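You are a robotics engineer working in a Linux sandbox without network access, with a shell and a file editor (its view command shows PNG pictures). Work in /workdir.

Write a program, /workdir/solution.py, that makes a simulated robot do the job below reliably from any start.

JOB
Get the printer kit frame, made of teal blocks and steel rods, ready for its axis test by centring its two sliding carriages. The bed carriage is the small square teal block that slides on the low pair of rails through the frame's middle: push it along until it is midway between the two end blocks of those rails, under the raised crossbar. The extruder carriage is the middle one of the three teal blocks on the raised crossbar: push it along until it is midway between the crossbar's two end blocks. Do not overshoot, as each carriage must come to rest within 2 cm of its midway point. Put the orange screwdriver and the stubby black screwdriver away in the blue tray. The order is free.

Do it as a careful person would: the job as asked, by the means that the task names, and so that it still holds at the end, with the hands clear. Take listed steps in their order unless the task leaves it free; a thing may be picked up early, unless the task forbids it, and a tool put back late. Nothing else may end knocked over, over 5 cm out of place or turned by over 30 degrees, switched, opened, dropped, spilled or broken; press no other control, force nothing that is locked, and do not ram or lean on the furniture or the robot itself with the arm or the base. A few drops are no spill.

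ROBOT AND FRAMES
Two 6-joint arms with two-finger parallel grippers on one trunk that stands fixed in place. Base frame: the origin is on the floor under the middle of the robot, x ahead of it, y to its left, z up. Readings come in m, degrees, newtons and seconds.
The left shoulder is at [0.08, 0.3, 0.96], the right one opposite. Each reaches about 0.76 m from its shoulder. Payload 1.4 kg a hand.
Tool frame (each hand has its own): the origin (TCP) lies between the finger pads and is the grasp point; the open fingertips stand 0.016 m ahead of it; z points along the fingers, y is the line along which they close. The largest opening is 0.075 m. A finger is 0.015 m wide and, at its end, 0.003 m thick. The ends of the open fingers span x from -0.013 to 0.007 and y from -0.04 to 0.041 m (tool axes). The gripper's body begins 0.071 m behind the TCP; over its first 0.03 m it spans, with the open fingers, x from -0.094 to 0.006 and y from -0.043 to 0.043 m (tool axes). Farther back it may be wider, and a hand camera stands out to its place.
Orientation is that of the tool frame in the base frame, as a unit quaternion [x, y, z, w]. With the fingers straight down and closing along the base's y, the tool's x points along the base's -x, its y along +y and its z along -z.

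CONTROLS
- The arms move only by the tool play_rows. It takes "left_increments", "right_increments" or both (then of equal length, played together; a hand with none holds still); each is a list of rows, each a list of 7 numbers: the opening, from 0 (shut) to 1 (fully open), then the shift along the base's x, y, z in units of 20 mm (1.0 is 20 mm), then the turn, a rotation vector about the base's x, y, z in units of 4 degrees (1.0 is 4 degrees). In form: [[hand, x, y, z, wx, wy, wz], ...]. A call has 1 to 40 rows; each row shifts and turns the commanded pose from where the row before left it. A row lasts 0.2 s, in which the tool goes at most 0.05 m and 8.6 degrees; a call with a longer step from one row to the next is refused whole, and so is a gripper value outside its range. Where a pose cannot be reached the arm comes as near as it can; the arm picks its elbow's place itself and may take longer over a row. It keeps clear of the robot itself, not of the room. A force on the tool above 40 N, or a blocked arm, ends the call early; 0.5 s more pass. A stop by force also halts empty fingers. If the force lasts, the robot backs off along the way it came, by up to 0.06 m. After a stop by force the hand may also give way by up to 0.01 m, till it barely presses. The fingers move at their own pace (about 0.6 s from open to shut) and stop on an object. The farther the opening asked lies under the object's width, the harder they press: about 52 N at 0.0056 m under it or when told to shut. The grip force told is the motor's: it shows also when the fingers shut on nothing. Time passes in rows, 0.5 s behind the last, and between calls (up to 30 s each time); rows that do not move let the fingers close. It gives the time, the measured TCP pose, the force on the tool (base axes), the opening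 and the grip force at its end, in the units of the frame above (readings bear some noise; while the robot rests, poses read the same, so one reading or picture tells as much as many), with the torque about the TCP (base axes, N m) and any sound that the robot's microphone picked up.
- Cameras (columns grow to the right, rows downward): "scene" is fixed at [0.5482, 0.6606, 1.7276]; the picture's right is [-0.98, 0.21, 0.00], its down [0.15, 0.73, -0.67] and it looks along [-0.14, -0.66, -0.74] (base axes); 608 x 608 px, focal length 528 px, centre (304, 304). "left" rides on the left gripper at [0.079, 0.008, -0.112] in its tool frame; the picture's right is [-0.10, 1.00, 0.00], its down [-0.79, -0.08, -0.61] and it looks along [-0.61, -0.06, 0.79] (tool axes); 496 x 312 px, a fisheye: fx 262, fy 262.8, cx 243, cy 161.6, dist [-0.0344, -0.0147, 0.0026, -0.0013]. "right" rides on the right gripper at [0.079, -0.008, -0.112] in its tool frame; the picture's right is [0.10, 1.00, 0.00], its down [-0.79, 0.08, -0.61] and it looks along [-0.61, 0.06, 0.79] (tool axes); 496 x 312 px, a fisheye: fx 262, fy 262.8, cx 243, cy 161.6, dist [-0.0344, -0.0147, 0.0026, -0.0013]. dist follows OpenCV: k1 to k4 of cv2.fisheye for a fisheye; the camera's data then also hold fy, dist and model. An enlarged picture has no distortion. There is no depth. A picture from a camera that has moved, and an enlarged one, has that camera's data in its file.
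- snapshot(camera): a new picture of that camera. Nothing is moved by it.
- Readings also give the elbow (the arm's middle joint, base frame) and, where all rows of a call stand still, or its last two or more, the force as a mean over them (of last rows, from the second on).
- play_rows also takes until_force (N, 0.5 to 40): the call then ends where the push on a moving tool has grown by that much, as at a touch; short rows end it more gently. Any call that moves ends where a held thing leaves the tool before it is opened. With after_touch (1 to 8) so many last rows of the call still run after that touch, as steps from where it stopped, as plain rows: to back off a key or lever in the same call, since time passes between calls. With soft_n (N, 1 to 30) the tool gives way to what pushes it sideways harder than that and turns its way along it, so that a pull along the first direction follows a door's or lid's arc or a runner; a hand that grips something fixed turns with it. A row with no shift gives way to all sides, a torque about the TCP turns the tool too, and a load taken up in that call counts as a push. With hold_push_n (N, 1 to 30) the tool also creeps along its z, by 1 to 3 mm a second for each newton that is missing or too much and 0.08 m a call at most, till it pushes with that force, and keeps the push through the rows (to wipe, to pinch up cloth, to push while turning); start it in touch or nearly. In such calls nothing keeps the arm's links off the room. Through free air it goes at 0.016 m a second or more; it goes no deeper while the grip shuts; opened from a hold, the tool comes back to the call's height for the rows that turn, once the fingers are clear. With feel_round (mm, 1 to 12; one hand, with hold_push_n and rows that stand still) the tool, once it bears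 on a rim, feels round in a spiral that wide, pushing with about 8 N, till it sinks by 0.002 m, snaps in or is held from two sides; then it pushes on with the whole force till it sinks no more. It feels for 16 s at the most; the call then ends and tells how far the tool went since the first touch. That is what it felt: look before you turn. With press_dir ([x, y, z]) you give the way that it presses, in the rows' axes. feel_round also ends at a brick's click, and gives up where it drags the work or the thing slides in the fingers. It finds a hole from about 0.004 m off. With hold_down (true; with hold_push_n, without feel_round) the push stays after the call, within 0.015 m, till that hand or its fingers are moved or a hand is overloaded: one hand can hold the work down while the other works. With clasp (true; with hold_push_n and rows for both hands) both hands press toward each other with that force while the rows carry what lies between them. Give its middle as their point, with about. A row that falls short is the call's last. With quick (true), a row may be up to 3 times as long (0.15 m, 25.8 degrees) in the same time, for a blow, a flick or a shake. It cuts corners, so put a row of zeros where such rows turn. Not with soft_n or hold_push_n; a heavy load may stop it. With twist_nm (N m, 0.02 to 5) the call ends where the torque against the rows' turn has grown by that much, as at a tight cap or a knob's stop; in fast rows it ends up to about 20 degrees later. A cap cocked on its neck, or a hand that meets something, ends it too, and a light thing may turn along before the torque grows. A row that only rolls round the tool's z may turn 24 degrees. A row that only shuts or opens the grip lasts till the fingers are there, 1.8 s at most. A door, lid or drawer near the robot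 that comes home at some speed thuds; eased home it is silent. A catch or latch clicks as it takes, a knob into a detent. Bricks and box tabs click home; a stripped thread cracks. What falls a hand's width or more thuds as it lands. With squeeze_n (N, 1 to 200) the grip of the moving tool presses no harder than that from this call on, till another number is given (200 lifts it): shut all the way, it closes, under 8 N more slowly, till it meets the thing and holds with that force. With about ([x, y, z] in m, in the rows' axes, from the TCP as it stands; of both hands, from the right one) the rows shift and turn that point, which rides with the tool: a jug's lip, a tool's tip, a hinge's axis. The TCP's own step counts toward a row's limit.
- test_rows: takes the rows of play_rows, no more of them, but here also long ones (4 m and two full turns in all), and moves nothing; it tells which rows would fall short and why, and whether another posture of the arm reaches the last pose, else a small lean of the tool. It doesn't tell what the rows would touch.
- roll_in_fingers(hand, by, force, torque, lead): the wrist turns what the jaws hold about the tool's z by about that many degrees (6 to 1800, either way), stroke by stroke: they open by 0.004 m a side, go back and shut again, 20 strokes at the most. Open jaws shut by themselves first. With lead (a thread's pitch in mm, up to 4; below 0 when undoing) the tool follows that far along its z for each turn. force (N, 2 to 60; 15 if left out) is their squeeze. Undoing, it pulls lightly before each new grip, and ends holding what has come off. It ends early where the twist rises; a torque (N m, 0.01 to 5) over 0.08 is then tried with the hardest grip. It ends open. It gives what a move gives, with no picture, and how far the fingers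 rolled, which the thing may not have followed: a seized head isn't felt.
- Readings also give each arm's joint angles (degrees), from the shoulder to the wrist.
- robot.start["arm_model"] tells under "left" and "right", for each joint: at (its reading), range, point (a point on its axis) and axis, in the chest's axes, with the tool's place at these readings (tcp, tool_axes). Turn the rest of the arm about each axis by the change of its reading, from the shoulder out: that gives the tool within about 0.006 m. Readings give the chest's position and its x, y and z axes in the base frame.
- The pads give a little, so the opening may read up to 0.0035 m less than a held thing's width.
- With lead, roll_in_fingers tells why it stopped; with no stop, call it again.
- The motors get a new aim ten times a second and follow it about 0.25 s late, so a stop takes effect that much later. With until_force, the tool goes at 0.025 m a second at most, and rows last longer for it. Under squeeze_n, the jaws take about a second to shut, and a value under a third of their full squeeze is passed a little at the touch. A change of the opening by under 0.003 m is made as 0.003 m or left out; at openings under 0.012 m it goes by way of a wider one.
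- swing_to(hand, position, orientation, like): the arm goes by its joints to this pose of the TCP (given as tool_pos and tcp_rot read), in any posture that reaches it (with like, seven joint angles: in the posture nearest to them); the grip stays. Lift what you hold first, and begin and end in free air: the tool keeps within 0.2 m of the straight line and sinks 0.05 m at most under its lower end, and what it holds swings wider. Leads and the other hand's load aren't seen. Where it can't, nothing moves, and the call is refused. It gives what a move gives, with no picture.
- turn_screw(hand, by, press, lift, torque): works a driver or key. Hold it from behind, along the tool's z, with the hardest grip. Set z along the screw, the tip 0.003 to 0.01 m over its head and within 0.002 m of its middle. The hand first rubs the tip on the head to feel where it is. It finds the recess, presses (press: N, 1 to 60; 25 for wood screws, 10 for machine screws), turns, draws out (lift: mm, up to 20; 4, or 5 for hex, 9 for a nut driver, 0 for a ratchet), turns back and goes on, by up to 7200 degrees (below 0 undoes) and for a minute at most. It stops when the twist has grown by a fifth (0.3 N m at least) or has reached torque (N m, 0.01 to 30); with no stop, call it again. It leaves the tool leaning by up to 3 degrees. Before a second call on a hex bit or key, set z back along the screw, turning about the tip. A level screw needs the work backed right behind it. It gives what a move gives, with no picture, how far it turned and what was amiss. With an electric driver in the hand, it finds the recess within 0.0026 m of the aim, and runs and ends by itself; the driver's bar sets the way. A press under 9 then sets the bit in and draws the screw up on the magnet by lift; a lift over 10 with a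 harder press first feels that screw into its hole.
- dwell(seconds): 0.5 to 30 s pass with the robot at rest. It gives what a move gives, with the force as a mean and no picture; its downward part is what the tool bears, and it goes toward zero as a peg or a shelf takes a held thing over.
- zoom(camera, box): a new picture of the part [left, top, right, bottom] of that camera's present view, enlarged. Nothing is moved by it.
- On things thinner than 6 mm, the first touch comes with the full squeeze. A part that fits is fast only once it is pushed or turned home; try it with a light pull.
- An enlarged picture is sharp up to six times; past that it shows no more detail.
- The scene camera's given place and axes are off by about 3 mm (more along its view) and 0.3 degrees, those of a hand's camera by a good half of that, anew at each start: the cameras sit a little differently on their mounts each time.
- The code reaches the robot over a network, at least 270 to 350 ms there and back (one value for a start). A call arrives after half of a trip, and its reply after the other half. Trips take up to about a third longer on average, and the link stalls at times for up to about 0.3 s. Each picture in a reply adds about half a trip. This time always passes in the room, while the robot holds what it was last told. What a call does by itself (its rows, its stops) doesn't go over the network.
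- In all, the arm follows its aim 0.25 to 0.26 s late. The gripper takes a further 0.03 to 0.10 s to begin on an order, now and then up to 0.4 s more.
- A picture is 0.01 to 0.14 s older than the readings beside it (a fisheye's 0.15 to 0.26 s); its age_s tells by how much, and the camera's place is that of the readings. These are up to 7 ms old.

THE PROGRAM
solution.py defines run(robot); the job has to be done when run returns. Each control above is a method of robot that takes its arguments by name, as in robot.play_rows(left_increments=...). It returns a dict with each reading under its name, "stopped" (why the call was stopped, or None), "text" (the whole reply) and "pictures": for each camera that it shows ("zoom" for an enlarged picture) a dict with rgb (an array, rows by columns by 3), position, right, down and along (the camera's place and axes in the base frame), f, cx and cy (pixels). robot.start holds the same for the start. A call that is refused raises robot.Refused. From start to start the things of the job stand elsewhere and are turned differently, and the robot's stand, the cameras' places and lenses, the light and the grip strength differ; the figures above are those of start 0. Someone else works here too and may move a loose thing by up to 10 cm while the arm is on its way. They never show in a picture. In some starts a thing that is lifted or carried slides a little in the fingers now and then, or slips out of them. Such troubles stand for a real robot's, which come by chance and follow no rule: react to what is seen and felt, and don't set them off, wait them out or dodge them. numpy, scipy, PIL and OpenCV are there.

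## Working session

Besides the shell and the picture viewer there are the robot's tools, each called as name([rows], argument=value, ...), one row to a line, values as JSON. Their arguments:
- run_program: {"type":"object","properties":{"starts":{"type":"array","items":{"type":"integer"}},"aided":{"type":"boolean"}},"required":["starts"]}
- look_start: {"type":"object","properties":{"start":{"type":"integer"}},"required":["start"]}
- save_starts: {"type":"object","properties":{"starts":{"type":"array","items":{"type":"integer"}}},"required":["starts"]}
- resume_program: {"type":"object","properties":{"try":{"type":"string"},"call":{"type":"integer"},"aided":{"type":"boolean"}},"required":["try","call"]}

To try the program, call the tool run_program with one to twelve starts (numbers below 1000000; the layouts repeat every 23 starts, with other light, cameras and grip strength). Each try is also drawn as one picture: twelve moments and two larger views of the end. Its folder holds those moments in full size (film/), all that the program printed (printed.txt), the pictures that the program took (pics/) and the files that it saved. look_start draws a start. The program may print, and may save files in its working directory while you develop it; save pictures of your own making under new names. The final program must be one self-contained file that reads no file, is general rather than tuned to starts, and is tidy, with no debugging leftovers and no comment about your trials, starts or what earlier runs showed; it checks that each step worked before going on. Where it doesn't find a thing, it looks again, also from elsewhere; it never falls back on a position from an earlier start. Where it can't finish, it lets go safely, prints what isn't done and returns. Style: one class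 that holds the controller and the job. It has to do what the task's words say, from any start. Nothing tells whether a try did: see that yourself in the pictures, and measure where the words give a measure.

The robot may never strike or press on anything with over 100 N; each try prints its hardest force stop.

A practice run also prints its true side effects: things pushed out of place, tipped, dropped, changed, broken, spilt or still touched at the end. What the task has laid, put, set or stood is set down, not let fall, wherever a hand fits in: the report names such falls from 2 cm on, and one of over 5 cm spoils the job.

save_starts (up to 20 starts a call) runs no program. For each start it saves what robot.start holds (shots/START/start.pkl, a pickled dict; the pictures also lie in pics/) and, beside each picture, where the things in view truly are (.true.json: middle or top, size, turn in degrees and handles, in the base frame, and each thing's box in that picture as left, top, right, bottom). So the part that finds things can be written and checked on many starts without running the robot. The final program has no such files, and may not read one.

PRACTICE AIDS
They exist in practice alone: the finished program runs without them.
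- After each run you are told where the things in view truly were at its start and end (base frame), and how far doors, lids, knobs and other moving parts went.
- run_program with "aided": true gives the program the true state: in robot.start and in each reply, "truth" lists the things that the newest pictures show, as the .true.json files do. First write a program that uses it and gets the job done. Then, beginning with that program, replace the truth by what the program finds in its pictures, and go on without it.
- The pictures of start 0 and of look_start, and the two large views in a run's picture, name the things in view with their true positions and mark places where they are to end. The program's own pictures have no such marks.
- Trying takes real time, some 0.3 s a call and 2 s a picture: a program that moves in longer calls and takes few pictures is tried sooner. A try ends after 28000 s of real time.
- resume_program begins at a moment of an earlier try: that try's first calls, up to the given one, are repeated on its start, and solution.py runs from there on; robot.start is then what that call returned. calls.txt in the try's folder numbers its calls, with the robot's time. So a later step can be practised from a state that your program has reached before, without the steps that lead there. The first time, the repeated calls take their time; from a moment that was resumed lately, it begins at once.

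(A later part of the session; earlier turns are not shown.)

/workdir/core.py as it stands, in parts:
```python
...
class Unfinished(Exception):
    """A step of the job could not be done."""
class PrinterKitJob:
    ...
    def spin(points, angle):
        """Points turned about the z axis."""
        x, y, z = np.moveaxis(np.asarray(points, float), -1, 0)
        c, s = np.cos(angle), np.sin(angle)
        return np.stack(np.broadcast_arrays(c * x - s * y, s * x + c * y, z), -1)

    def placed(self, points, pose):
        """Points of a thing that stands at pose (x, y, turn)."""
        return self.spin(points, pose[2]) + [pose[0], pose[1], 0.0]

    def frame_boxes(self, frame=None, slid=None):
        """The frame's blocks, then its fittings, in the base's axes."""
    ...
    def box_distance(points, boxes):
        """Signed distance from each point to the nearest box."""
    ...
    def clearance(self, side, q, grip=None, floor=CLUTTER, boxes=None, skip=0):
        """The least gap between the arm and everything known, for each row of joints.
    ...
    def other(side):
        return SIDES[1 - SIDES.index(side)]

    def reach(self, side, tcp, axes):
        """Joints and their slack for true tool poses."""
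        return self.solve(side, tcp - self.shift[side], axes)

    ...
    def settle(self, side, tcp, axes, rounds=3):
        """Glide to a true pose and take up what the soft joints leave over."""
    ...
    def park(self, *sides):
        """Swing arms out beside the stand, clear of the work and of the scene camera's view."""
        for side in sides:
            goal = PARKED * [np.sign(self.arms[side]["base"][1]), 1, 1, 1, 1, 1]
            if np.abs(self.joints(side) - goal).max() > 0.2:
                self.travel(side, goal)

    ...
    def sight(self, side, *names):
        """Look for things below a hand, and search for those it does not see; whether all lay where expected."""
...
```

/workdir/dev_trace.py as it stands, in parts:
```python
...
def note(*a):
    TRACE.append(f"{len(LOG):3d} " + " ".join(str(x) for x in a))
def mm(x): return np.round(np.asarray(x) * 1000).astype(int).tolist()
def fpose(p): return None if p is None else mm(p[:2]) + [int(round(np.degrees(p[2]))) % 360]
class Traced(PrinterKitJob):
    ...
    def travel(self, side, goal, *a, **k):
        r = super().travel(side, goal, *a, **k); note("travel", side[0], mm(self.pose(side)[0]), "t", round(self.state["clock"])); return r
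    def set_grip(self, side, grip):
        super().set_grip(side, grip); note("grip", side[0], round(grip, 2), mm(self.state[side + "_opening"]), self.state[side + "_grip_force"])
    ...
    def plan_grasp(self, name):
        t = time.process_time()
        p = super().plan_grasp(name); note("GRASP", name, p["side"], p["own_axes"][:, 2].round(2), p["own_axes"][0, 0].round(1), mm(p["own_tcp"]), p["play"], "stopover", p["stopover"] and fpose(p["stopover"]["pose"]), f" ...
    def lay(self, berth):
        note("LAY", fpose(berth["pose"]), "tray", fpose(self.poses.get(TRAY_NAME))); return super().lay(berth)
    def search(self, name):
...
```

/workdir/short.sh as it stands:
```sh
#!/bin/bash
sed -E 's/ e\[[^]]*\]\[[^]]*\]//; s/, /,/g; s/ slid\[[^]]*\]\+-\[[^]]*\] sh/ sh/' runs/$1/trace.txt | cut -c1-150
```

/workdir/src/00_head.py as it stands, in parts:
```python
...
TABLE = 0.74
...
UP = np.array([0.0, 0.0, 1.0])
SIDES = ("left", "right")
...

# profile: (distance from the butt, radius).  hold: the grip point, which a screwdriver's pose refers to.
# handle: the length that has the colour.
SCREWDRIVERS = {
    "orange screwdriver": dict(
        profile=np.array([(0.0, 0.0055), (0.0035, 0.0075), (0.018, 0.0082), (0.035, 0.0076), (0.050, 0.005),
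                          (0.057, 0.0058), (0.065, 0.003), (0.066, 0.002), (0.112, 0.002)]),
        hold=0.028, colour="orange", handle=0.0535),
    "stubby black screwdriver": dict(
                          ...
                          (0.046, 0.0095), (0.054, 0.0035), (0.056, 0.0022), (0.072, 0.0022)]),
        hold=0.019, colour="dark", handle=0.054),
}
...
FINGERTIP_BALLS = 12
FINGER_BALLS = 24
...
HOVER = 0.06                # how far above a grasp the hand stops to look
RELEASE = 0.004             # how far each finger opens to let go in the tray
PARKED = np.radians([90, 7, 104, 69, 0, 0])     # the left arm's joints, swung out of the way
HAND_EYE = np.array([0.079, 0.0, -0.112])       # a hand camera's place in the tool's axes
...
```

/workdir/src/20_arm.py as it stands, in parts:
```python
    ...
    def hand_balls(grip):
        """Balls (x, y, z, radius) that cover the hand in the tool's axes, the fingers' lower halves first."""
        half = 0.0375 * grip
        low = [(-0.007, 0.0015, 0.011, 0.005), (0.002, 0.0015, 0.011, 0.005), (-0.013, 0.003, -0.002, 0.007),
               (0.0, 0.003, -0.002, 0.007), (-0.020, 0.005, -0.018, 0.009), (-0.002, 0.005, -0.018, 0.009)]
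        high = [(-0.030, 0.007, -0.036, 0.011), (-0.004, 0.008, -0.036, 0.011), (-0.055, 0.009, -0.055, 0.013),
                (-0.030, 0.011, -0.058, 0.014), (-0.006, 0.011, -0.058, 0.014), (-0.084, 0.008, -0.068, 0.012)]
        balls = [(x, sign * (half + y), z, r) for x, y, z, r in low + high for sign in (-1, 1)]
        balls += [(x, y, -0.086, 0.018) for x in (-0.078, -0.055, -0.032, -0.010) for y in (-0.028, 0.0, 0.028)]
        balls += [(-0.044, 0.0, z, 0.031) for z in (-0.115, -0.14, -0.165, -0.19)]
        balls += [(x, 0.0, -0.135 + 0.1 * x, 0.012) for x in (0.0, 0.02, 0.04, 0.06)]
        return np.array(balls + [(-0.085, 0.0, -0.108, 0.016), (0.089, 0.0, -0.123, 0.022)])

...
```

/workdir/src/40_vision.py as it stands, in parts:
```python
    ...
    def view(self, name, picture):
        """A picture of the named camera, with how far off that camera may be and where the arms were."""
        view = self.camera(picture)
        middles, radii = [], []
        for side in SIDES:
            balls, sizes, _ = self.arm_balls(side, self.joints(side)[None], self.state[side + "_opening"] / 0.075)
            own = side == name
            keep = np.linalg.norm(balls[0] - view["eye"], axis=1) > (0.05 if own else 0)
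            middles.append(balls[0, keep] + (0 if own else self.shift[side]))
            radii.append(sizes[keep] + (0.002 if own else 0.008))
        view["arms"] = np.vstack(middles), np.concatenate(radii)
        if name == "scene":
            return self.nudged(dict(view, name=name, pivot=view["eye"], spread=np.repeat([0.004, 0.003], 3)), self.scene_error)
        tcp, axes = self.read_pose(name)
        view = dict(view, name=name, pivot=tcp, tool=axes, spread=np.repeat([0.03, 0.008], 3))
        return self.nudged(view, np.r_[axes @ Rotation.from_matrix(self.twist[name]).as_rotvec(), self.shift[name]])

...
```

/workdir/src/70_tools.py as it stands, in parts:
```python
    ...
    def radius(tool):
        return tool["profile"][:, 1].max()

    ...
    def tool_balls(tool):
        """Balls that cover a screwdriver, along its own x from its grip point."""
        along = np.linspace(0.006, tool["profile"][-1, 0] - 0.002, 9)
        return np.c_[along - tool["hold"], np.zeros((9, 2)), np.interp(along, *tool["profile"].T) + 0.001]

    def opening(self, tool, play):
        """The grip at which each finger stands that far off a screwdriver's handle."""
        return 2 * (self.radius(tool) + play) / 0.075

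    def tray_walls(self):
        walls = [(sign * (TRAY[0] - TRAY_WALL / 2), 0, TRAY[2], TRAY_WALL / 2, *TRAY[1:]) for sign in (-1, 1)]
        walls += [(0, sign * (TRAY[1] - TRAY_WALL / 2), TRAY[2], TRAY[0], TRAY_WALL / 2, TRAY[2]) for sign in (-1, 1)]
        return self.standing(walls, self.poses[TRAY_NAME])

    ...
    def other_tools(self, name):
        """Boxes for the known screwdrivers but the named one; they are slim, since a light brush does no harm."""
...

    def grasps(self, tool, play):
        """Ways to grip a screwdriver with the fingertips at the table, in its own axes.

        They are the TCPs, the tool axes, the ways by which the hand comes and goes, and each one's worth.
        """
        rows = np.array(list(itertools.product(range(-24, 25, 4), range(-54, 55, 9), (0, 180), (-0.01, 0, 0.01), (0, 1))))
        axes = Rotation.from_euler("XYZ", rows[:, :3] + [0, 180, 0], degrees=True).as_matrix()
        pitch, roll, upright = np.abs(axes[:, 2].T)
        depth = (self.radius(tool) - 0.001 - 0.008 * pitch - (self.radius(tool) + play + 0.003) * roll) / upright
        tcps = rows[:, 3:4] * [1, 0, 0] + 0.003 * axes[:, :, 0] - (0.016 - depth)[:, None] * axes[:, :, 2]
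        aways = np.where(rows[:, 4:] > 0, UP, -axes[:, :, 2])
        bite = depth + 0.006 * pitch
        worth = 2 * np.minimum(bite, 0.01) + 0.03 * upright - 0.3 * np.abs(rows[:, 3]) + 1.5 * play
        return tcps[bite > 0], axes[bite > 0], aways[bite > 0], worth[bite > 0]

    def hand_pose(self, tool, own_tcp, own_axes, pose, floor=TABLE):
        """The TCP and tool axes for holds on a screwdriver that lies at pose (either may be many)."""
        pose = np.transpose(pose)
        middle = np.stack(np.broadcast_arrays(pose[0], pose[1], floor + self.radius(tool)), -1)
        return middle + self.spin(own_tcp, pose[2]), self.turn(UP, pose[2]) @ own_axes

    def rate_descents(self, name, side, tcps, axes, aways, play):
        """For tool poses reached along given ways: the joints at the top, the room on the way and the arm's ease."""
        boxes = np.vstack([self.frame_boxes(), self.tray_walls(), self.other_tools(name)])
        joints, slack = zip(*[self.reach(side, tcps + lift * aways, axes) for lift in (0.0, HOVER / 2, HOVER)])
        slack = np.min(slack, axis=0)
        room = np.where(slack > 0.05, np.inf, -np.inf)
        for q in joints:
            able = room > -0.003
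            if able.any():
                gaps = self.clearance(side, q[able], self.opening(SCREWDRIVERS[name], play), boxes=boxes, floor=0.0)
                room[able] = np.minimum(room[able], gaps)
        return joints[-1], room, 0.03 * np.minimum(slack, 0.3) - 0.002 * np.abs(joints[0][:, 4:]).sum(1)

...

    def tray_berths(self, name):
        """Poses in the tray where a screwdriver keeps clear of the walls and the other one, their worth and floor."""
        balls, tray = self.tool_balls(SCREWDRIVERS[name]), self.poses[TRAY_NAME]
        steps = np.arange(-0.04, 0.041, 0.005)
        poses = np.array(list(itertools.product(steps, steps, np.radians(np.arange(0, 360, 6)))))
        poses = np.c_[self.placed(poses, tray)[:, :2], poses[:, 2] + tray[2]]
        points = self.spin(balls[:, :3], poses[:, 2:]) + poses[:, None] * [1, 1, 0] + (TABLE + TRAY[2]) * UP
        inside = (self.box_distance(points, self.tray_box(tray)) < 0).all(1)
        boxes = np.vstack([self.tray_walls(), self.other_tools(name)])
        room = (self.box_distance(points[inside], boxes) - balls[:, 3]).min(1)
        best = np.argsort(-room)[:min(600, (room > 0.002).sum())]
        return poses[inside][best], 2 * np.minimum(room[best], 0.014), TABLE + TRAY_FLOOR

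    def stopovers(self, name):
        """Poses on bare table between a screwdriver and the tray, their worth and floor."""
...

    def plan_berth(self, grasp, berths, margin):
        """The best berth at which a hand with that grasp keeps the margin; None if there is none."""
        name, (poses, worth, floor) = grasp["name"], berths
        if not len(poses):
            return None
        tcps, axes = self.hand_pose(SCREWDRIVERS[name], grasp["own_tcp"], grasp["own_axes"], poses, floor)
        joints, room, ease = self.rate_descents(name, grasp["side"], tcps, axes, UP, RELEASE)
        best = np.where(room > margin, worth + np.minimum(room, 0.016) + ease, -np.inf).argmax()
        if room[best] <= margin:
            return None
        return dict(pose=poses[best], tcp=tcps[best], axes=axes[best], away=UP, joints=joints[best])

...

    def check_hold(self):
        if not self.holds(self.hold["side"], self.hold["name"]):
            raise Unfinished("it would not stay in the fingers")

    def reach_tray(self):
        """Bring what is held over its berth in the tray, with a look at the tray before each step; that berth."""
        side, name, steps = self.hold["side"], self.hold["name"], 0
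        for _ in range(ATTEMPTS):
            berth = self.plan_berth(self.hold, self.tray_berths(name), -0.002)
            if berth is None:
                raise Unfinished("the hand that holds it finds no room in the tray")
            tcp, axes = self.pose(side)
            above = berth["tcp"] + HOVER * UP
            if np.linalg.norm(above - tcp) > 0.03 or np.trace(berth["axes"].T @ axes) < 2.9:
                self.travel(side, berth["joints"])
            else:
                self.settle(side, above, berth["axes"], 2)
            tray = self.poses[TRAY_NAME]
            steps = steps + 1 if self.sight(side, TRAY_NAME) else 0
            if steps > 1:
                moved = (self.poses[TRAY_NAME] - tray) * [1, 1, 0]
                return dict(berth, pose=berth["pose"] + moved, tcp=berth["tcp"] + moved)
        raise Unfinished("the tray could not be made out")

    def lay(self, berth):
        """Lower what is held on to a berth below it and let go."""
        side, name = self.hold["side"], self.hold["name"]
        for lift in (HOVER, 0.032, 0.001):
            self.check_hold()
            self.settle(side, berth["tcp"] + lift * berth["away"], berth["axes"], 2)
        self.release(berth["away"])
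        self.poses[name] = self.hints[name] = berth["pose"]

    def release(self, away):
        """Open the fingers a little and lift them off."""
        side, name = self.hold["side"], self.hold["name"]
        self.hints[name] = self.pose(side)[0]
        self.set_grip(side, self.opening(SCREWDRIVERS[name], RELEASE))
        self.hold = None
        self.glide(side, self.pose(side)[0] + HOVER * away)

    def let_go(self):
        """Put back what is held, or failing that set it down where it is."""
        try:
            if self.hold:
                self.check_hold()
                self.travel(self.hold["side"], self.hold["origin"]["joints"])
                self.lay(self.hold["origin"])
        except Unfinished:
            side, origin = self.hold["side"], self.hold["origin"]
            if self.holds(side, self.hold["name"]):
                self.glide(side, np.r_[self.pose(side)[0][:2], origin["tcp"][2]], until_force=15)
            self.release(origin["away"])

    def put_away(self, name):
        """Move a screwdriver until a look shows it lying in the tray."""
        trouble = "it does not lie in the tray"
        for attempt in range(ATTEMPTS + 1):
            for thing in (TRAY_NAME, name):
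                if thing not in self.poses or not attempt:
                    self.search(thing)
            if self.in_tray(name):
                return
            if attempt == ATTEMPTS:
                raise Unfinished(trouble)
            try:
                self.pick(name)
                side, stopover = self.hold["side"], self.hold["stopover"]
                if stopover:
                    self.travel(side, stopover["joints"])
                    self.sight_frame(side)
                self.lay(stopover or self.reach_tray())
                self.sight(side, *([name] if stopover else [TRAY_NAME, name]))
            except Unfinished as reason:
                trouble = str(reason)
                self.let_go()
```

View /workdir/runs/010_start34/film.png

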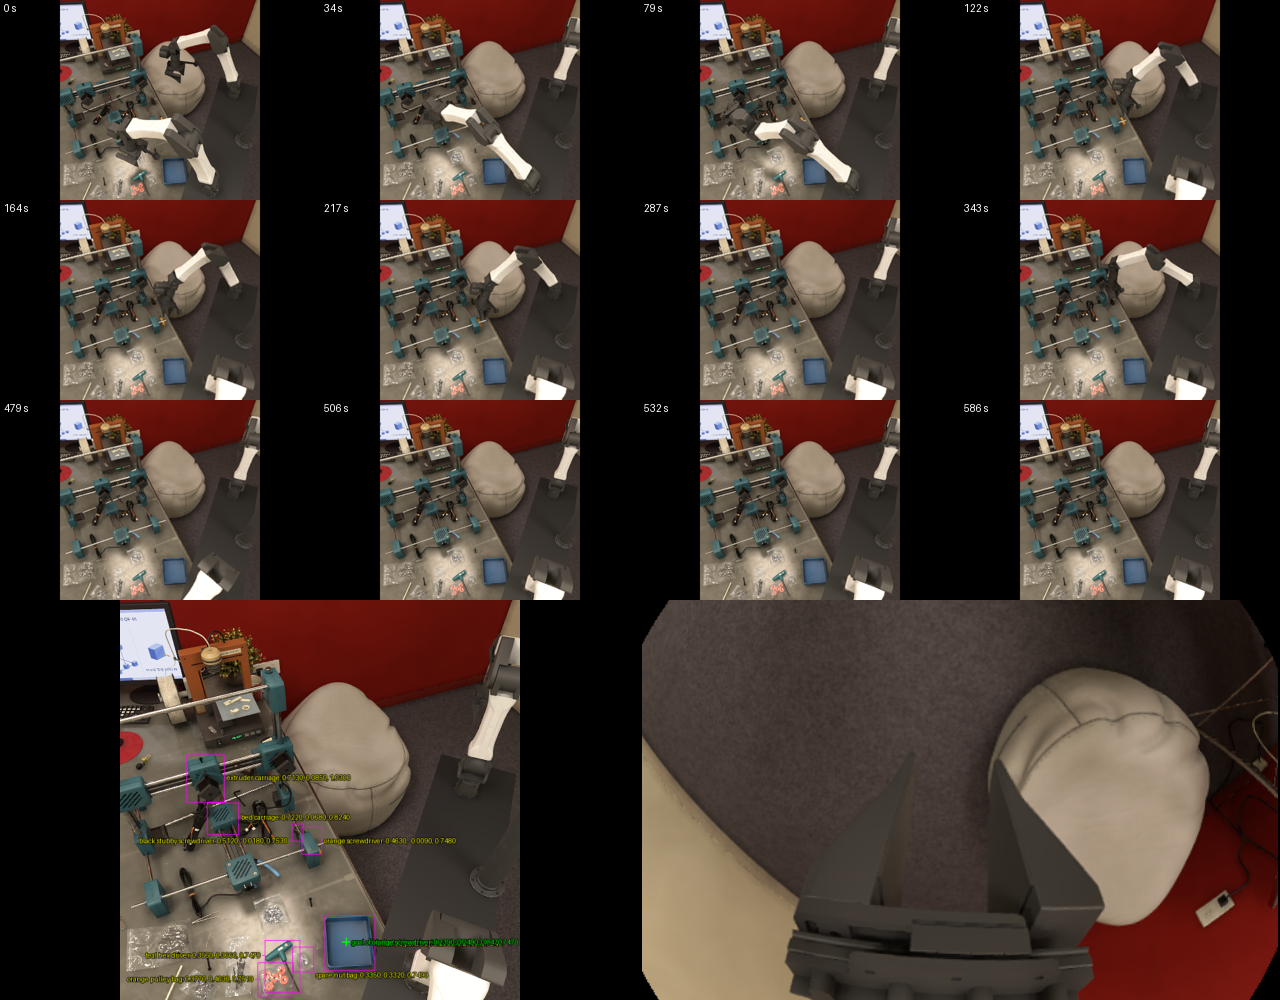

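```bash
cd /workdir; ./short.sh 010_start34 | sed -n '/^190 GRASP/,$p' | grep -v "glide" | head -90; ./short.sh 010_start34 | grep -E "^ ?2(1[89]|2[0-9]) "; echo; ./short.sh 010_start24 | sed -n '/PUT_AWAY/,$p' | grep -E "GRASP|grip|UNF|LAY|tool|tray"
```

```text
190 GRASP stubby black screwdriver right [ 0.    0.28 -0.96] -1.0 [-3,-3,11] 0.01 stopover None cpu 0.3
191 grip r 0.61 45 0.1
192 travel r [517,-138,823] t 381
193 sight r 43/63 sd[2,2,4] sh[-3,-5,-14] tw[3.0,1.5,-1.7]
193 tool r dark [532,-125] 0.02 [534,-116,314] 0.85
195 sight r 42/62 sd[3,1,3] sh[-2,-7,-14] tw[3.2,2.2,-2.9]
195 tool r dark [534,-116] 0.02 [535,-117,314] 0.88
198 sight r 34/54 sd[3,2,3] sh[-2,-7,-12] tw[3.0,2.6,-2.9]
198 tool r dark [535,-117] 0.02 [535,-116,314] 0.81
201 grip r 0.0 26 57.2
203 travel r [211,249,839] t 399
204 sight r 2/21 sd[7,7,8] sh[-2,-7,-12] tw[3.0,2.6,-2.9]
204 tray r [222,268] [223,269,117] 0.71 [0.1,-0.2,-0.1] [0,0,-4]
204 UNFINISHED the hand that holds it finds no room in the tray
205 travel r [515,-124,815] t 405
205 LAY [535,-116,314] tray [223,269,117]
212 grip r 0.45 33 0.0
213 GRASP stubby black screwdriver right [-0.16  0.27 -0.95] -1.0 [-1,-3,11] 0.006 stopover None cpu 0.4
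214 grip r 0.5 37 0.1
215 travel r [533,-118,834] t 420
216 sight r 50/76 sd[2,1,3] sh[-4,-4,-12] tw[2.7,2.3,-2.3]
216 tool r dark [535,-116] 0.02 [532,-115,307] 0.52
216 tool r dark [535,-116] 0.14 [560,-231,274] 0.54
219 sight r 44/45 sd[2,1,3] sh[-4,-5,-14] tw[3.2,2.2,-2.5]
219 tool r dark [532,-115] 0.02 [531,-114,311] 0.7
222 sight r 38/38 sd[3,2,3] sh[-3,-5,-12] tw[3.1,2.2,-2.6]
222 tool r dark [531,-114] 0.02 [531,-115,312] 0.68
225 grip r 0.0 26 56.9
227 UNFINISHED the right arm was stopped on its way (stopped in row 5 (right hand): the held thing left the tool; the commanded pose is now the measur
227 UNFINISHED it would not stay in the fingers
228 grip r 0.45 34 0.0
229 SEARCH stubby black screwdriver t 441
230 travel r [57,-564,946] t 448
232 tool s dark [470,-100] 0.14 [605,25,154] 0.55
233 tool s dark [550,20] 0.14 [584,42,321] 0.63
234 tool s dark [490,-260] 0.14 [633,-284,147] 0.42
235 tool s dark [310,-20] 0.14 [287,-101,251] 0.41
237 travel l [432,-86,852] t 467
238 sight l 121/180 sd[1,1,1] sh[-9,2,-2] tw[0.3,-0.4,2.1]
238 tool l dark [490,-60] 0.14 [489,-8,322] 0.68
238 UNFINISHED neither hand can take it from where it lies
238 UNFINISHED neither hand can take it from where it lies
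238 UNFINISHED neither hand can take it from where it lies
238 UNFINISHED neither hand can take it from where it lies
238 UNFINISHED neither hand can take it from where it lies
240 travel l [53,565,941] t 481
241 gauge s 0 True [2,2] -> [2,2] 128/142 sd[2,2,2] slid[2,2]+-[1.6,1.0]
242 gauge s 1 True [2,2] -> [2,2] 231/249 sd[2,2,2] slid[1,2]+-[1.4,0.8]
242 PUT_AWAY orange screwdriver t 481
242 SEARCH blue tray t 481
244 tray s [223,269] [234,249,116] 0.92 [-0.0,-0.0,0.0] [0,0,0]
244 SEARCH orange screwdriver t 481
246 tool s orange [432,8] 0.02 [419,18,119] 0.23
246 tool s orange [410,0] 0.14 [527,134,339] 0.25
247 tool s orange [432,8] 0.02 [419,18,119] 0.22
247 tool s orange [470,80] 0.14 [612,-2,147] 0.47
248 tool s orange [432,8] 0.02 [414,29,115] 0.23
248 tool s orange [470,-140] 0.14 [592,-89,23] 0.25
249 tool s orange [432,8] 0.02 [419,18,119] 0.23
249 tool s orange [210,40] 0.14 [71,106,296] 0.16
250 travel r [393,-66,863] t 496
251 sight r 95/137 sd[1,2,1] sh[-3,-5,-11] tw[-0.2,3.5,-1.2]
251 tool r orange [432,8] 0.02 [433,10,323] 0.67
251 tool r orange [430,0] 0.14 [433,11,322] 0.67
251 UNFINISHED neither hand can take it from where it lies
251 UNFINISHED neither hand can take it from where it lies
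251 UNFINISHED neither hand can take it from where it lies
251 UNFINISHED neither hand can take it from where it lies
251 UNFINISHED neither hand can take it from where it lies
251 UNFINISHED neither hand can take it from where it lies
251 UNFINISHED neither hand can take it from where it lies
251 UNFINISHED neither hand can take it from where it lies
251 UNFINISHED neither hand can take it from where it lies
251 PUT_AWAY stubby black screwdriver t 496
251 SEARCH blue tray t 496
252 travel r [58,-565,935] t 506
254 tray s [234,249] [234,249,116] 0.92 [-0.0,-0.0,0.0] [0,0,0]
254 SEARCH stubby black screwdriver t 506
256 tool s dark [489,-8] 0.02 [491,4,322] 0.37
256 tool s dark [490,0] 0.14 [584,42,321] 0.6
257 tool s dark [489,-8] 0.02 [495,0,312] 0.35
257 tool s dark [430,-80] 0.14 [301,21,327] 0.4
258 travel r [407,-55,862] t 518
259 sight r 110/163 sd[1,1,1] sh[-1,-7,-11] tw[-1.0,3.8,-2.4]
259 tool r dark [489,-8] 0.02 [492,-4,318] 0.66
259 tool r dark [470,0] 0.14 [492,-4,319] 0.66
259 UNFINISHED neither hand can take it from where it lies
259 UNFINISHED neither hand can take it from where it lies
259 UNFINISHED neither hand can take it from where it lies
259 UNFINISHED neither hand can take it from where it lies
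218   glide r [4,0,11] off [-2,0,-4] z 820 F [1,0,-3] 
219 sight r 44/45 sd[2,1,3] sh[-4,-5,-14] tw[3.2,2.2,-2.5]
219 tool r dark [532,-115] 0.02 [531,-114,311] 0.7
220   glide r [2,2,-26] off [6,-1,16] z 808 F [-8,-1,1] 
221   glide r [-6,1,-16] off [0,0,-1] z 791 F [-1,-1,1] 
222 sight r 38/38 sd[3,2,3] sh[-3,-5,-12] tw[3.1,2.2,-2.6]
222 tool r dark [531,-114] 0.02 [531,-115,312] 0.68
223   glide r [-2,-1,-31] off [2,1,3] z 765 F [-2,0,2] 
224   glide r [-2,-1,-3] off [-2,0,-3] z 759 F [1,0,0] 
225 grip r 0.0 26 56.9
226   glide r [1,-1,65] off [-6,-1,-16] z 808 F [4,1,-3] 
227 UNFINISHED the right arm was stopped on its way (stopped in row 5 (right hand): the held thing left the tool; the commanded pose is now the measur
227 UNFINISHED it would not stay in the fingers
228 grip r 0.45 34 0.0
229   glide r [0,0,60] off [0,-1,-8] z 925 F [-4,-1,-3] 
229 SEARCH stubby black screwdriver t 441

 45 SEARCH blue tray t 92
 47 tray s [270,80] [244,109,141] 0.93 [-0.0,0.0,0.0] [0,0,1]
 49 tool s orange [350,60] 0.14 [444,-2,319] 0.27
 50 tool s orange [550,240] 0.14 [422,364,310] 0.31
 51 tool s orange [410,-160] 0.14 [417,-125,143] 0.39
 52 tool s orange [590,-320] 0.14 [701,-234,53] 0.3
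 53 tool s orange [310,280] 0.14 [213,418,302] 0.24
 55 tool r orange [590,-200] 0.14 [668,-146,189] 0.25
 58 tool l orange [590,380] 0.14 [587,522,275] 0.31
 61 tool r orange [390,-80] 0.14 [417,-90,315] 0.83
 61 GRASP orange screwdriver right [ 0.16  0.14 -0.98] -1.0 [-5,-2,12] 0.01 stopover None cpu 0.5
 62 grip r 0.49 36 0.0
 64 tool r orange [417,-90] 0.02 [415,-89,315] 0.71
 67 tool r orange [415,-89] 0.02 [416,-90,315] 0.73
 69 tool r orange [416,-90] 0.02 [415,-89,314] 0.77
 71 grip r 0.0 15 53.9
 74 tray r [244,109] [244,113,141] 0.91 [-0.0,0.5,-0.0] [0,0,-2]
 76 tray r [244,113] [244,113,141] 0.89 [-0.2,0.4,-0.0] [0,0,0]
 76 LAY [250,89,99] tray [244,113,141]
 83 grip r 0.33 25 0.1
 85 tray r [244,113] [247,113,140] 0.91 [-0.0,0.0,-0.0] [0,0,1]
 85 tool r orange [253,89] 0.02 [248,92,96] 0.64
 85 tool r orange [250,89] 0.14 [248,92,96] 0.64
 85 SEARCH blue tray t 170
 88 tray s [247,113] [244,109,141] 0.95 [-0.0,0.0,-0.0] [0,0,1]
 90 tool s dark [350,60] 0.14 [248,84,98] 0.51
 91 tool s dark [550,240] 0.14 [655,268,313] 0.57
 92 tool s dark [410,-160] 0.14 [530,-185,61] 0.42
 93 tool s dark [590,200] 0.14 [655,268,312] 0.57
 95 tool l dark [590,320] 0.14 [728,197,124] 0.59
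 98 tool r dark [570,-300] 0.14 [532,-204,313] 0.8
 98 GRASP stubby black screwdriver right [ 0.    0.07 -1.  ] -1.0 [-3,0,6] 0.01 stopover None cpu 0.5
 99 grip r 0.61 46 0.0
101 tool r dark [532,-204] 0.02 [534,-202,315] 0.9
103 tool r dark [534,-202] 0.02 [534,-203,315] 0.89
106 tool r dark [534,-203] 0.02 [533,-203,315] 0.87
108 grip r 0.0 25 54.2
109   glide r [-4,-3,61] off [-6,-1,-17] z 801 F [0,0,-2] stopped in row 5 (right hand): the held thing left the tool; the commanded pose is now the m
109 UNFINISHED the right hand was stopped (stopped in row 5 (right hand): the held thing left the tool; the commanded pose is now the measured one)
109 UNFINISHED it would not stay in the fingers
110 grip r 0.45 34 0.1
114 tool s dark [490,-200] 0.14 [490,-211,306] 0.68
114 GRASP stubby black screwdriver right [-0.16  0.   -0.99] -1.0 [-2,0,6] 0.01 stopover None cpu 0.6
115 grip r 0.61 46 0.1
117 tool r dark [490,-211] 0.02 [493,-209,306] 0.61
117 tool r dark [490,-211] 0.14 [493,-209,306] 0.61
120 tool r dark [493,-209] 0.02 [493,-210,305] 0.65
120 tool r dark [493,-209] 0.14 [493,-210,305] 0.65
123 tool r dark [493,-210] 0.02 [494,-210,305] 0.57
123 tool r dark [493,-210] 0.14 [470,-345,102] 0.61
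125 grip r 0.0 25 54.1
128 tray r [244,109] [250,109,141] 0.83 [0.1,0.2,-0.0] [0,0,-2]
131 tray r [250,109] [250,110,141] 0.86 [0.2,0.1,-0.0] [0,0,-1]
131 LAY [282,109,117] tray [250,110,141]
138 grip r 0.45 34 0.0
140 tray r [250,110] [251,110,141] 0.84 [0.2,0.2,-0.0] [0,0,0]
140 tool r dark [283,109] 0.02 [279,115,114] 0.71
143 SEARCH blue tray t 298
145 tray s [251,110] [244,109,141] 0.95 [-0.0,0.0,-0.0] [0,0,0]
147 tool s orange [245,88] 0.02 [245,87,97] 0.87
147 SEARCH blue tray t 298
149 tray s [244,109] [244,110,141] 0.93 [-0.0,0.0,-0.0] [0,0,0]
151 tool s dark [272,115] 0.02 [271,113,112] 0.77
151 END 298.0 {'blue tray': [244,110,141],'orange screwdriver': [245,87,97],'stubby black screwdriver': [271,113,112]} [0,3]
```

```bash
cd /workdir; cp -r src /tmp/src_v1; python - <<'E'
import re
p='src/70_tools.py'; s=open(p).read()

s=s.replace('''    def opening(self, tool, play):
        """The grip at which each finger stands that far off a screwdriver's handle."""
        return 2 * (self.radius(tool) + play) / 0.075

''','')

a=s.index('    def grasps(self, tool, play):'); b=s.index('    def hand_pose(')
s=s[:a]+'''    def grasps(self, tool, along, girth):
        """Ways to grip a screwdriver that far along, where it has that radius, with the fingertips on the table.

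        They are the TCPs, the tool axes and the ways by which the hand comes and goes, all in the screwdriver's
        own axes, and each one's worth.
        """
        rows = np.array(list(itertools.product(range(-48, 49, 6), range(-54, 55, 9), (0, 180), (0, 1))))
        axes = Rotation.from_euler("XYZ", rows[:, :3] + [0, 180, 0], degrees=True).as_matrix()
        pitch, roll, upright = np.abs(axes[:, 2].T)
        depth = (self.radius(tool) - 0.008 * pitch - (girth + SNUG + 0.003) * roll) / upright
        tcps = [along, 0, 0] + 0.003 * axes[:, :, 0] - (0.016 - depth)[:, None] * axes[:, :, 2]
        aways = np.where(rows[:, 3:] > 0, UP, -axes[:, :, 2])
        bite = depth + 0.006 * pitch
        worth = 4 * np.minimum(bite, 0.008) + 0.03 * upright - 0.3 * abs(along)
        fingers, balls = self.hand_balls(girth / STROKE)[:FINGER_BALLS], self.tool_balls(tool)
        across = np.abs((balls[:, :3] - tcps[:, None]) @ axes)[..., 1].max()
        plane = ((balls[:, :3] - tcps[:, None]) @ axes)[:, :, None, ::2] - fingers[:, :3:2]
        between = (np.linalg.norm(plane, axis=3) < 0.7 * fingers[:, 3] + balls[:, None, 3] - 0.003).any(2)
        keep = (bite > 0.002) & ~(between & (balls[:, 3] > girth + 0.004)).any(1)
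        return tcps[keep], axes[keep], aways[keep], worth[keep]

'''+s[b:]
s=s.replace('''        across = np.abs((balls[:, :3] - tcps[:, None]) @ axes)[..., 1].max()
''','')

a=s.index('    def rate_descents('); b=s.index('    def tray_berths(')
s=s[:a]+'''    def rate_descents(self, name, side, tcps, axes, aways, grip):
        """For tool poses reached along given ways: the joints at the top, the room on the way and the arm's ease."""
        boxes = np.vstack([self.frame_boxes(), self.tray_walls(), self.other_tools(name)])
        joints, slack = zip(*[self.reach(side, tcps + lift * aways, axes) for lift in (0.0, HOVER / 2, HOVER)])
        slack = np.min(slack, axis=0)
        room = np.where(slack > 0.05, np.inf, -np.inf)
        for q in joints:
            able = room > -0.003
            if able.any():
                room[able] = np.minimum(room[able], self.clearance(side, q[able], grip, boxes=boxes, floor=0.0))
        return joints[-1], room, 0.03 * np.minimum(slack, 0.4) - 0.002 * np.abs(joints[0][:, 4:]).sum(1)

    def rate_grasps(self, name, side, own_tcps, own_axes, own_aways, grip):
        """As rate_descents, for grasps of a screwdriver where it lies, with the room that it has when lifted."""
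        tool, pose = SCREWDRIVERS[name], self.poses[name]
        aways, balls = self.spin(own_aways, pose[2]), self.tool_balls(tool)
        joints, room, ease = self.rate_descents(name, side, *self.hand_pose(tool, own_tcps, own_axes, pose), aways, grip)
        lying = self.placed(balls[:, :3], pose) + (TABLE + self.radius(tool)) * UP
        for lift in (0.02, 0.04, HOVER):
            gaps = self.box_distance(lying + lift * aways[:, None], self.frame_boxes()) - balls[:, 3]
            room = np.minimum(room, gaps.min(1) + 0.004)
        return joints, room, ease

    def best_grasps(self, name, side):
        """A hand's best grasps of a screwdriver, no two with the same tool axes."""
        tool, plans = SCREWDRIVERS[name], []
        for along, play in itertools.product(tool["grips"], (0.006, 0.01)):
            girth = np.interp(tool["hold"] + along + [-0.006, 0, 0.006], *tool["profile"].T).max()
            grip = (girth + play) / STROKE
            tcps, axes, aways, worth = self.grasps(tool, along, girth)
            joints, room, ease = self.rate_grasps(name, side, tcps, axes, aways, grip)
            merit = worth + ease + 1.5 * play + 2 * np.minimum(room, 0.01) + 0.5 * np.minimum(room, 0.03)
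            plans += [dict(name=name, side=side, own_tcp=tcps[i], own_axes=axes[i], own_away=aways[i], girth=girth,
                           grip=grip, joints=joints[i], merit=merit[i]) for i in np.flatnonzero(room > 0.001)]
        plans.sort(key=lambda plan: plan["merit"])
        distinct = {plan["own_axes"].tobytes(): plan for plan in plans}
        return sorted(distinct.values(), key=lambda plan: -plan["merit"])[:30]

    def plan_grasp(self, name):
        """The best grasp of a screwdriver that leads to the tray, or else to a stopover on the way there."""
        plans = [plan for side in SIDES for plan in self.best_grasps(name, side)]
        options = [(plan["merit"] - 0.025 * detour, plan, detour) for plan in plans for detour in (False, True)]
        berths = {}
        for _, plan, detour in sorted(options, key=lambda option: -option[0]):
            if detour not in berths:
                berths[detour] = self.stopovers(name) if detour else self.tray_berths(name)
            berth = self.plan_berth(plan, berths[detour], 0.004, LEANS[:1])
            if berth:
                return dict(plan, stopover=berth if detour else None)
        raise Unfinished("neither hand can take it from where it lies")

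'''+s[b:]

a=s.index('    def plan_berth('); b=s.index('    def check_hold(')
s=s[:a]+'''    def plan_berth(self, grasp, berths, margin, leans):
        """The best berth at which a hand with that grasp keeps the margin; None if there is none.

        The hand may take any of the leans, with what it holds; the lowest part of the two then meets the floor.
        """
        tool, (poses, worth, floor), plans = SCREWDRIVERS[grasp["name"]], berths, []
        grip = (grasp["girth"] + RELEASE) / STROKE
        tips = self.hand_balls(grasp["girth"] / STROKE)[:FINGERTIP_BALLS]
        balls = np.vstack([self.tool_balls(tool), np.c_[grasp["own_tcp"] + tips[:, :3] @ grasp["own_axes"].T, tips[:, 3]]])
        for lean in leans[:len(poses)]:
            rotation = Rotation.from_rotvec(lean).as_matrix()
            rise = (balls[:, 2] - balls[:, 3]).min() - (balls[:, :3] @ rotation[2] - balls[:, 3]).min()
            tcps, axes = self.hand_pose(tool, rotation @ grasp["own_tcp"], rotation @ grasp["own_axes"], poses, floor + rise)
            joints, room, ease = self.rate_descents(grasp["name"], grasp["side"], tcps, axes, UP, grip)
            merit = np.where(room > margin, worth + np.minimum(room, 0.016) + ease - 0.02 * np.abs(lean).sum(), -np.inf)
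            best = merit.argmax()
            if room[best] > margin:
                plans.append(dict(pose=poses[best], tcp=tcps[best], axes=axes[best], away=UP, joints=joints[best],
                                  merit=merit[best]))
        return max(plans, key=lambda plan: plan["merit"], default=None)

    # ---------------------------------------------------------------- picking and placing

    def holds(self):
        """Whether the shut fingers stand as far apart as what they were to grip keeps them."""
        opening = self.state[self.hold["side"] + "_opening"]
        return 0.7 * self.hold["girth"] < opening < 2 * self.radius(SCREWDRIVERS[self.hold["name"]]) + 0.005

    def touch_down(self, side, rows):
        """Let a hand sink for so many rows, until it bears lightly on what is below."""
        self.play(side, [[self.grip[side], 0, 0, 0, 0, 0, 0]] * rows, hold_push_n=TOUCH, press_dir=[0, 0, -1])

    def pick(self, grasp):
        """Grip a screwdriver with the fingertips on the table and lift it, with a look before each step down."""
        name, side = grasp["name"], grasp["side"]
        tool, own = SCREWDRIVERS[name], [grasp[key][None] for key in ("own_tcp", "own_axes", "own_away")]
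        self.park(self.other(side))
        self.set_grip(side, grasp["grip"])
        self.travel(side, grasp["joints"])
        for lift in (HOVER, 0.028, 0.005):
            before = self.poses[name]
            if not self.sight(side, name) or np.cos(self.poses[name][2] - before[2]) < 0.93:
                raise Unfinished("it kept being found elsewhere")
            joints, room, _ = self.rate_grasps(name, side, *own, grasp["grip"])
            if room[0] < -0.002:
                raise Unfinished("it lies too near other things")
            tcp, axes = self.hand_pose(tool, grasp["own_tcp"], grasp["own_axes"], self.poses[name])
            away = self.spin(grasp["own_away"], self.poses[name][2])
            self.settle(side, tcp + lift * (away if lift > 0.01 else UP), axes, 2)
        self.touch_down(side, 10)
        self.set_grip(side, (grasp["girth"] + SNUG) / STROKE)
        self.touch_down(side, 5)
        self.set_grip(side, 0.0)
        balls = self.tool_balls(tool)
        balls[:, :3] = (balls[:, :3] - grasp["own_tcp"]) @ grasp["own_axes"]
        origin = dict(pose=self.poses.pop(name), tcp=tcp, axes=axes, away=away, joints=joints[0])
        self.hold = dict(grasp, balls=balls, origin=origin)
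        self.check_hold()
        self.settle(side, tcp + HOVER * away, axes, 1)
        self.check_hold()

'''+s[b:]
s=s.replace('if not self.holds(self.hold["side"], self.hold["name"]):','if not self.holds():')
s=s.replace('self.plan_berth(self.hold, self.tray_berths(name), -0.002)','self.plan_berth(self.hold, self.tray_berths(name), -0.002, LEANS)')
s=s.replace('''        for lift in (HOVER, 0.032, 0.001):
            self.check_hold()
            self.settle(side, berth["tcp"] + lift * berth["away"], berth["axes"], 2)
''','''        for lift in (HOVER, 0.032, 0.005):
            self.check_hold()
            self.settle(side, berth["tcp"] + lift * berth["away"], berth["axes"], 2)
        self.touch_down(side, 8)
''')
s=s.replace('self.set_grip(side, self.opening(SCREWDRIVERS[name], RELEASE))','self.set_grip(side, (self.hold["girth"] + RELEASE) / STROKE)')
s=s.replace('if self.holds(side, self.hold["name"]):','if self.holds():')
s=s.replace('''            try:
                self.pick(name)
''','''            grasp = self.plan_grasp(name)
            try:
                self.pick(grasp)
''')
open(p,'w').write(s)

p='src/00_head.py'; s=open(p).read()
s=s.replace('''hold=0.028, colour="orange", handle=0.0535)''','''hold=0.028, grips=np.array([-0.01, 0.0, 0.01, 0.05, 0.07]), colour="orange", handle=0.0535)''')
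s=s.replace('''hold=0.019, colour="dark", handle=0.054)''','''hold=0.019, grips=np.array([-0.008, 0.0, 0.008, 0.026, 0.046]), colour="dark", handle=0.054)''')
s=s.replace('''# profile: (distance from the butt, radius).  hold: the grip point, which a screwdriver's pose refers to.
# handle: the length that has the colour.''','''# profile: (distance from the butt, radius).  hold: the best grip point, which a screwdriver's pose refers to.
# grips: how far from there it may be gripped.  handle: the length that has the colour.''')
s=s.replace('''RELEASE = 0.004             # how far each finger opens to let go in the tray
''','''STROKE = 0.0375             # of each finger
SNUG, RELEASE = 0.002, 0.004    # how far each finger stands off a screwdriver just before gripping, and to let go
TOUCH = 3                   # newtons with which a hand feels for the table or the tray's floor
LEANS = np.radians(list(itertools.product((0, -20, 20), (0, -14, 14), [0])))    # of a hand that lays one down
''')
open(p,'w').write(s)
p='src/20_arm.py'; s=open(p).read()
s=s.replace("half = 0.0375 * grip","half = STROKE * grip"); open(p,'w').write(s)
p='src/40_vision.py'; s=open(p).read()
s=s.replace('self.state[side + "_opening"] / 0.075','self.state[side + "_opening"] / 2 / STROKE'); open(p,'w').write(s)

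s=open('dev_trace.py').read()
s=s.replace('p["play"], "stopover"','mm(p["girth"]), round(p["grip"], 2), p["own_away"].round(2), "stopover"')
s=s.replace('''    def lay(self, berth):''','''    def touch_down(self, side, rows):
        p0 = self.pose(side)[0]; t = self.state["clock"]; super().touch_down(side, rows)
        note("  touch", side[0], mm(self.pose(side)[0] - p0), "z", mm(self.pose(side)[0][2]), "F", np.round(self.state[side + "_ft_force"]).astype(int).tolist(), round(self.state["clock"] - t, 1), self.state["stopped"] or "")
    def lay(self, berth):''')
s=s.replace('note("LAY", fpose(berth["pose"]),','note("LAY", fpose(berth["pose"]), mm(berth["tcp"]), berth["axes"][:, 2].round(2),')
open('dev_trace.py','w').write(s)
E
./build.sh dev_log.py dev_trace.py; cat /tmp/p.py; cat /tmp/p2.py
```

```text
import sys; sys.path.insert(0,'/workdir')
from t_things import *
def setq(J,s,q):
    a=J.arms[s]; J.state[s+'_joint angles']=np.insert(np.degrees(q)*a['signs']+a['zero'],2,0)
def parked(n):
    J=job(n)
    for s,sg in zip(SIDES,(1,-1)): setq(J,s,PARKED*[sg,1,1,1,1,1])
    return J
if __name__=='__main__':
  for n in (0,1,6,2,7,9,21):
    J=parked(n)
    for name,c in CARRIAGES.items():
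        t=time.time()
        try: p=J.plan_push(c)
        except Unfinished as e: print(n,name,e); continue
        z=J.spin(p['axes'].T,-J.frame[2]); J.grip[p['side']]=0; t1=time.time(); r=J.route(p['side'],p['joints'])
        print(n,name[:3],p['side'][0],'z',z[2].round(2),'x',z[0].round(1),'q',np.degrees(p['joints']).round(),np.array(p['dbg']),r and len(r),'%.1f %.1f'%(t1-t,time.time()-t1))
        J.slid[c['index']]=0
  for n in range(23):
    J=parked(n); J.slid[:]=0; tr=truth(n)['finished parts tray']; J.last_seen[TRAY_NAME]=np.r_[tr['centre'][:2],np.radians(tr['yaw'])]; out=[]
    for name in reversed(SCREWDRIVERS):
        J.last_seen[name]=true_pose(n,name); t=time.time()
        try: g=J.plan_grasp(name)
        except Unfinished as e: out.append('FAIL'); continue
        b=J.plan_place(name,g,J.berths(name)); J.last_seen[name]=b['pose']
        out+=[g['side'][0],g['own_axes'][:,2].round(2),(np.r_[g['dbg'],b['dbg']]*1000).round(),round(time.time()-t,1)]
    print(n,*out)
import sys; sys.path.insert(0,'/workdir'); sys.path.insert(0,'/tmp')
from p import *
for n in map(int,sys.argv[1:]):
    J=parked(n); J.slid[:]=0; tr=truth(n)['finished parts tray']; J.poses[TRAY_NAME]=np.r_[tr['centre'][:2],np.radians(tr['yaw'])]; out=[]
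    J.stopovers=lambda name:(np.array([[.35,.08,a] for a in np.arange(0,6.2,.3)]),0,TABLE)
    for name in SCREWDRIVERS:
        J.poses[name]=true_pose(n,name); t=time.time()
        try: g=J.plan_grasp(name)
        except Unfinished as e: out.append('FAIL'); continue
        r=J.rate_grasps(name,g['side'],*[g[k][None] for k in('own_tcp','own_axes','own_away')],g['play'])[1]
        B=J.tray_berths(name); b=J.plan_berth(g,B,0) if not g['stopover'] else None
        out+=['|',g['side'][0],g['own_axes'][:,2].round(2),g['own_tcp'][0].round(3),g['own_away'][2].round(1),g['play'],(r*1000).round(),round(g['merit'],3)]
        if b:
            J.poses[name]=b['pose']; out+=[(B[1][(B[0]==b['pose']).all(1)]*500).round(),(J.rate_descents(name,g['side'],b['tcp'][None],b['axes'][None],UP,RELEASE)[1]*1000).round()]
        else: out.append('RELAY')
        out.append(round(time.time()-t,1))
    print(n,*out)
```

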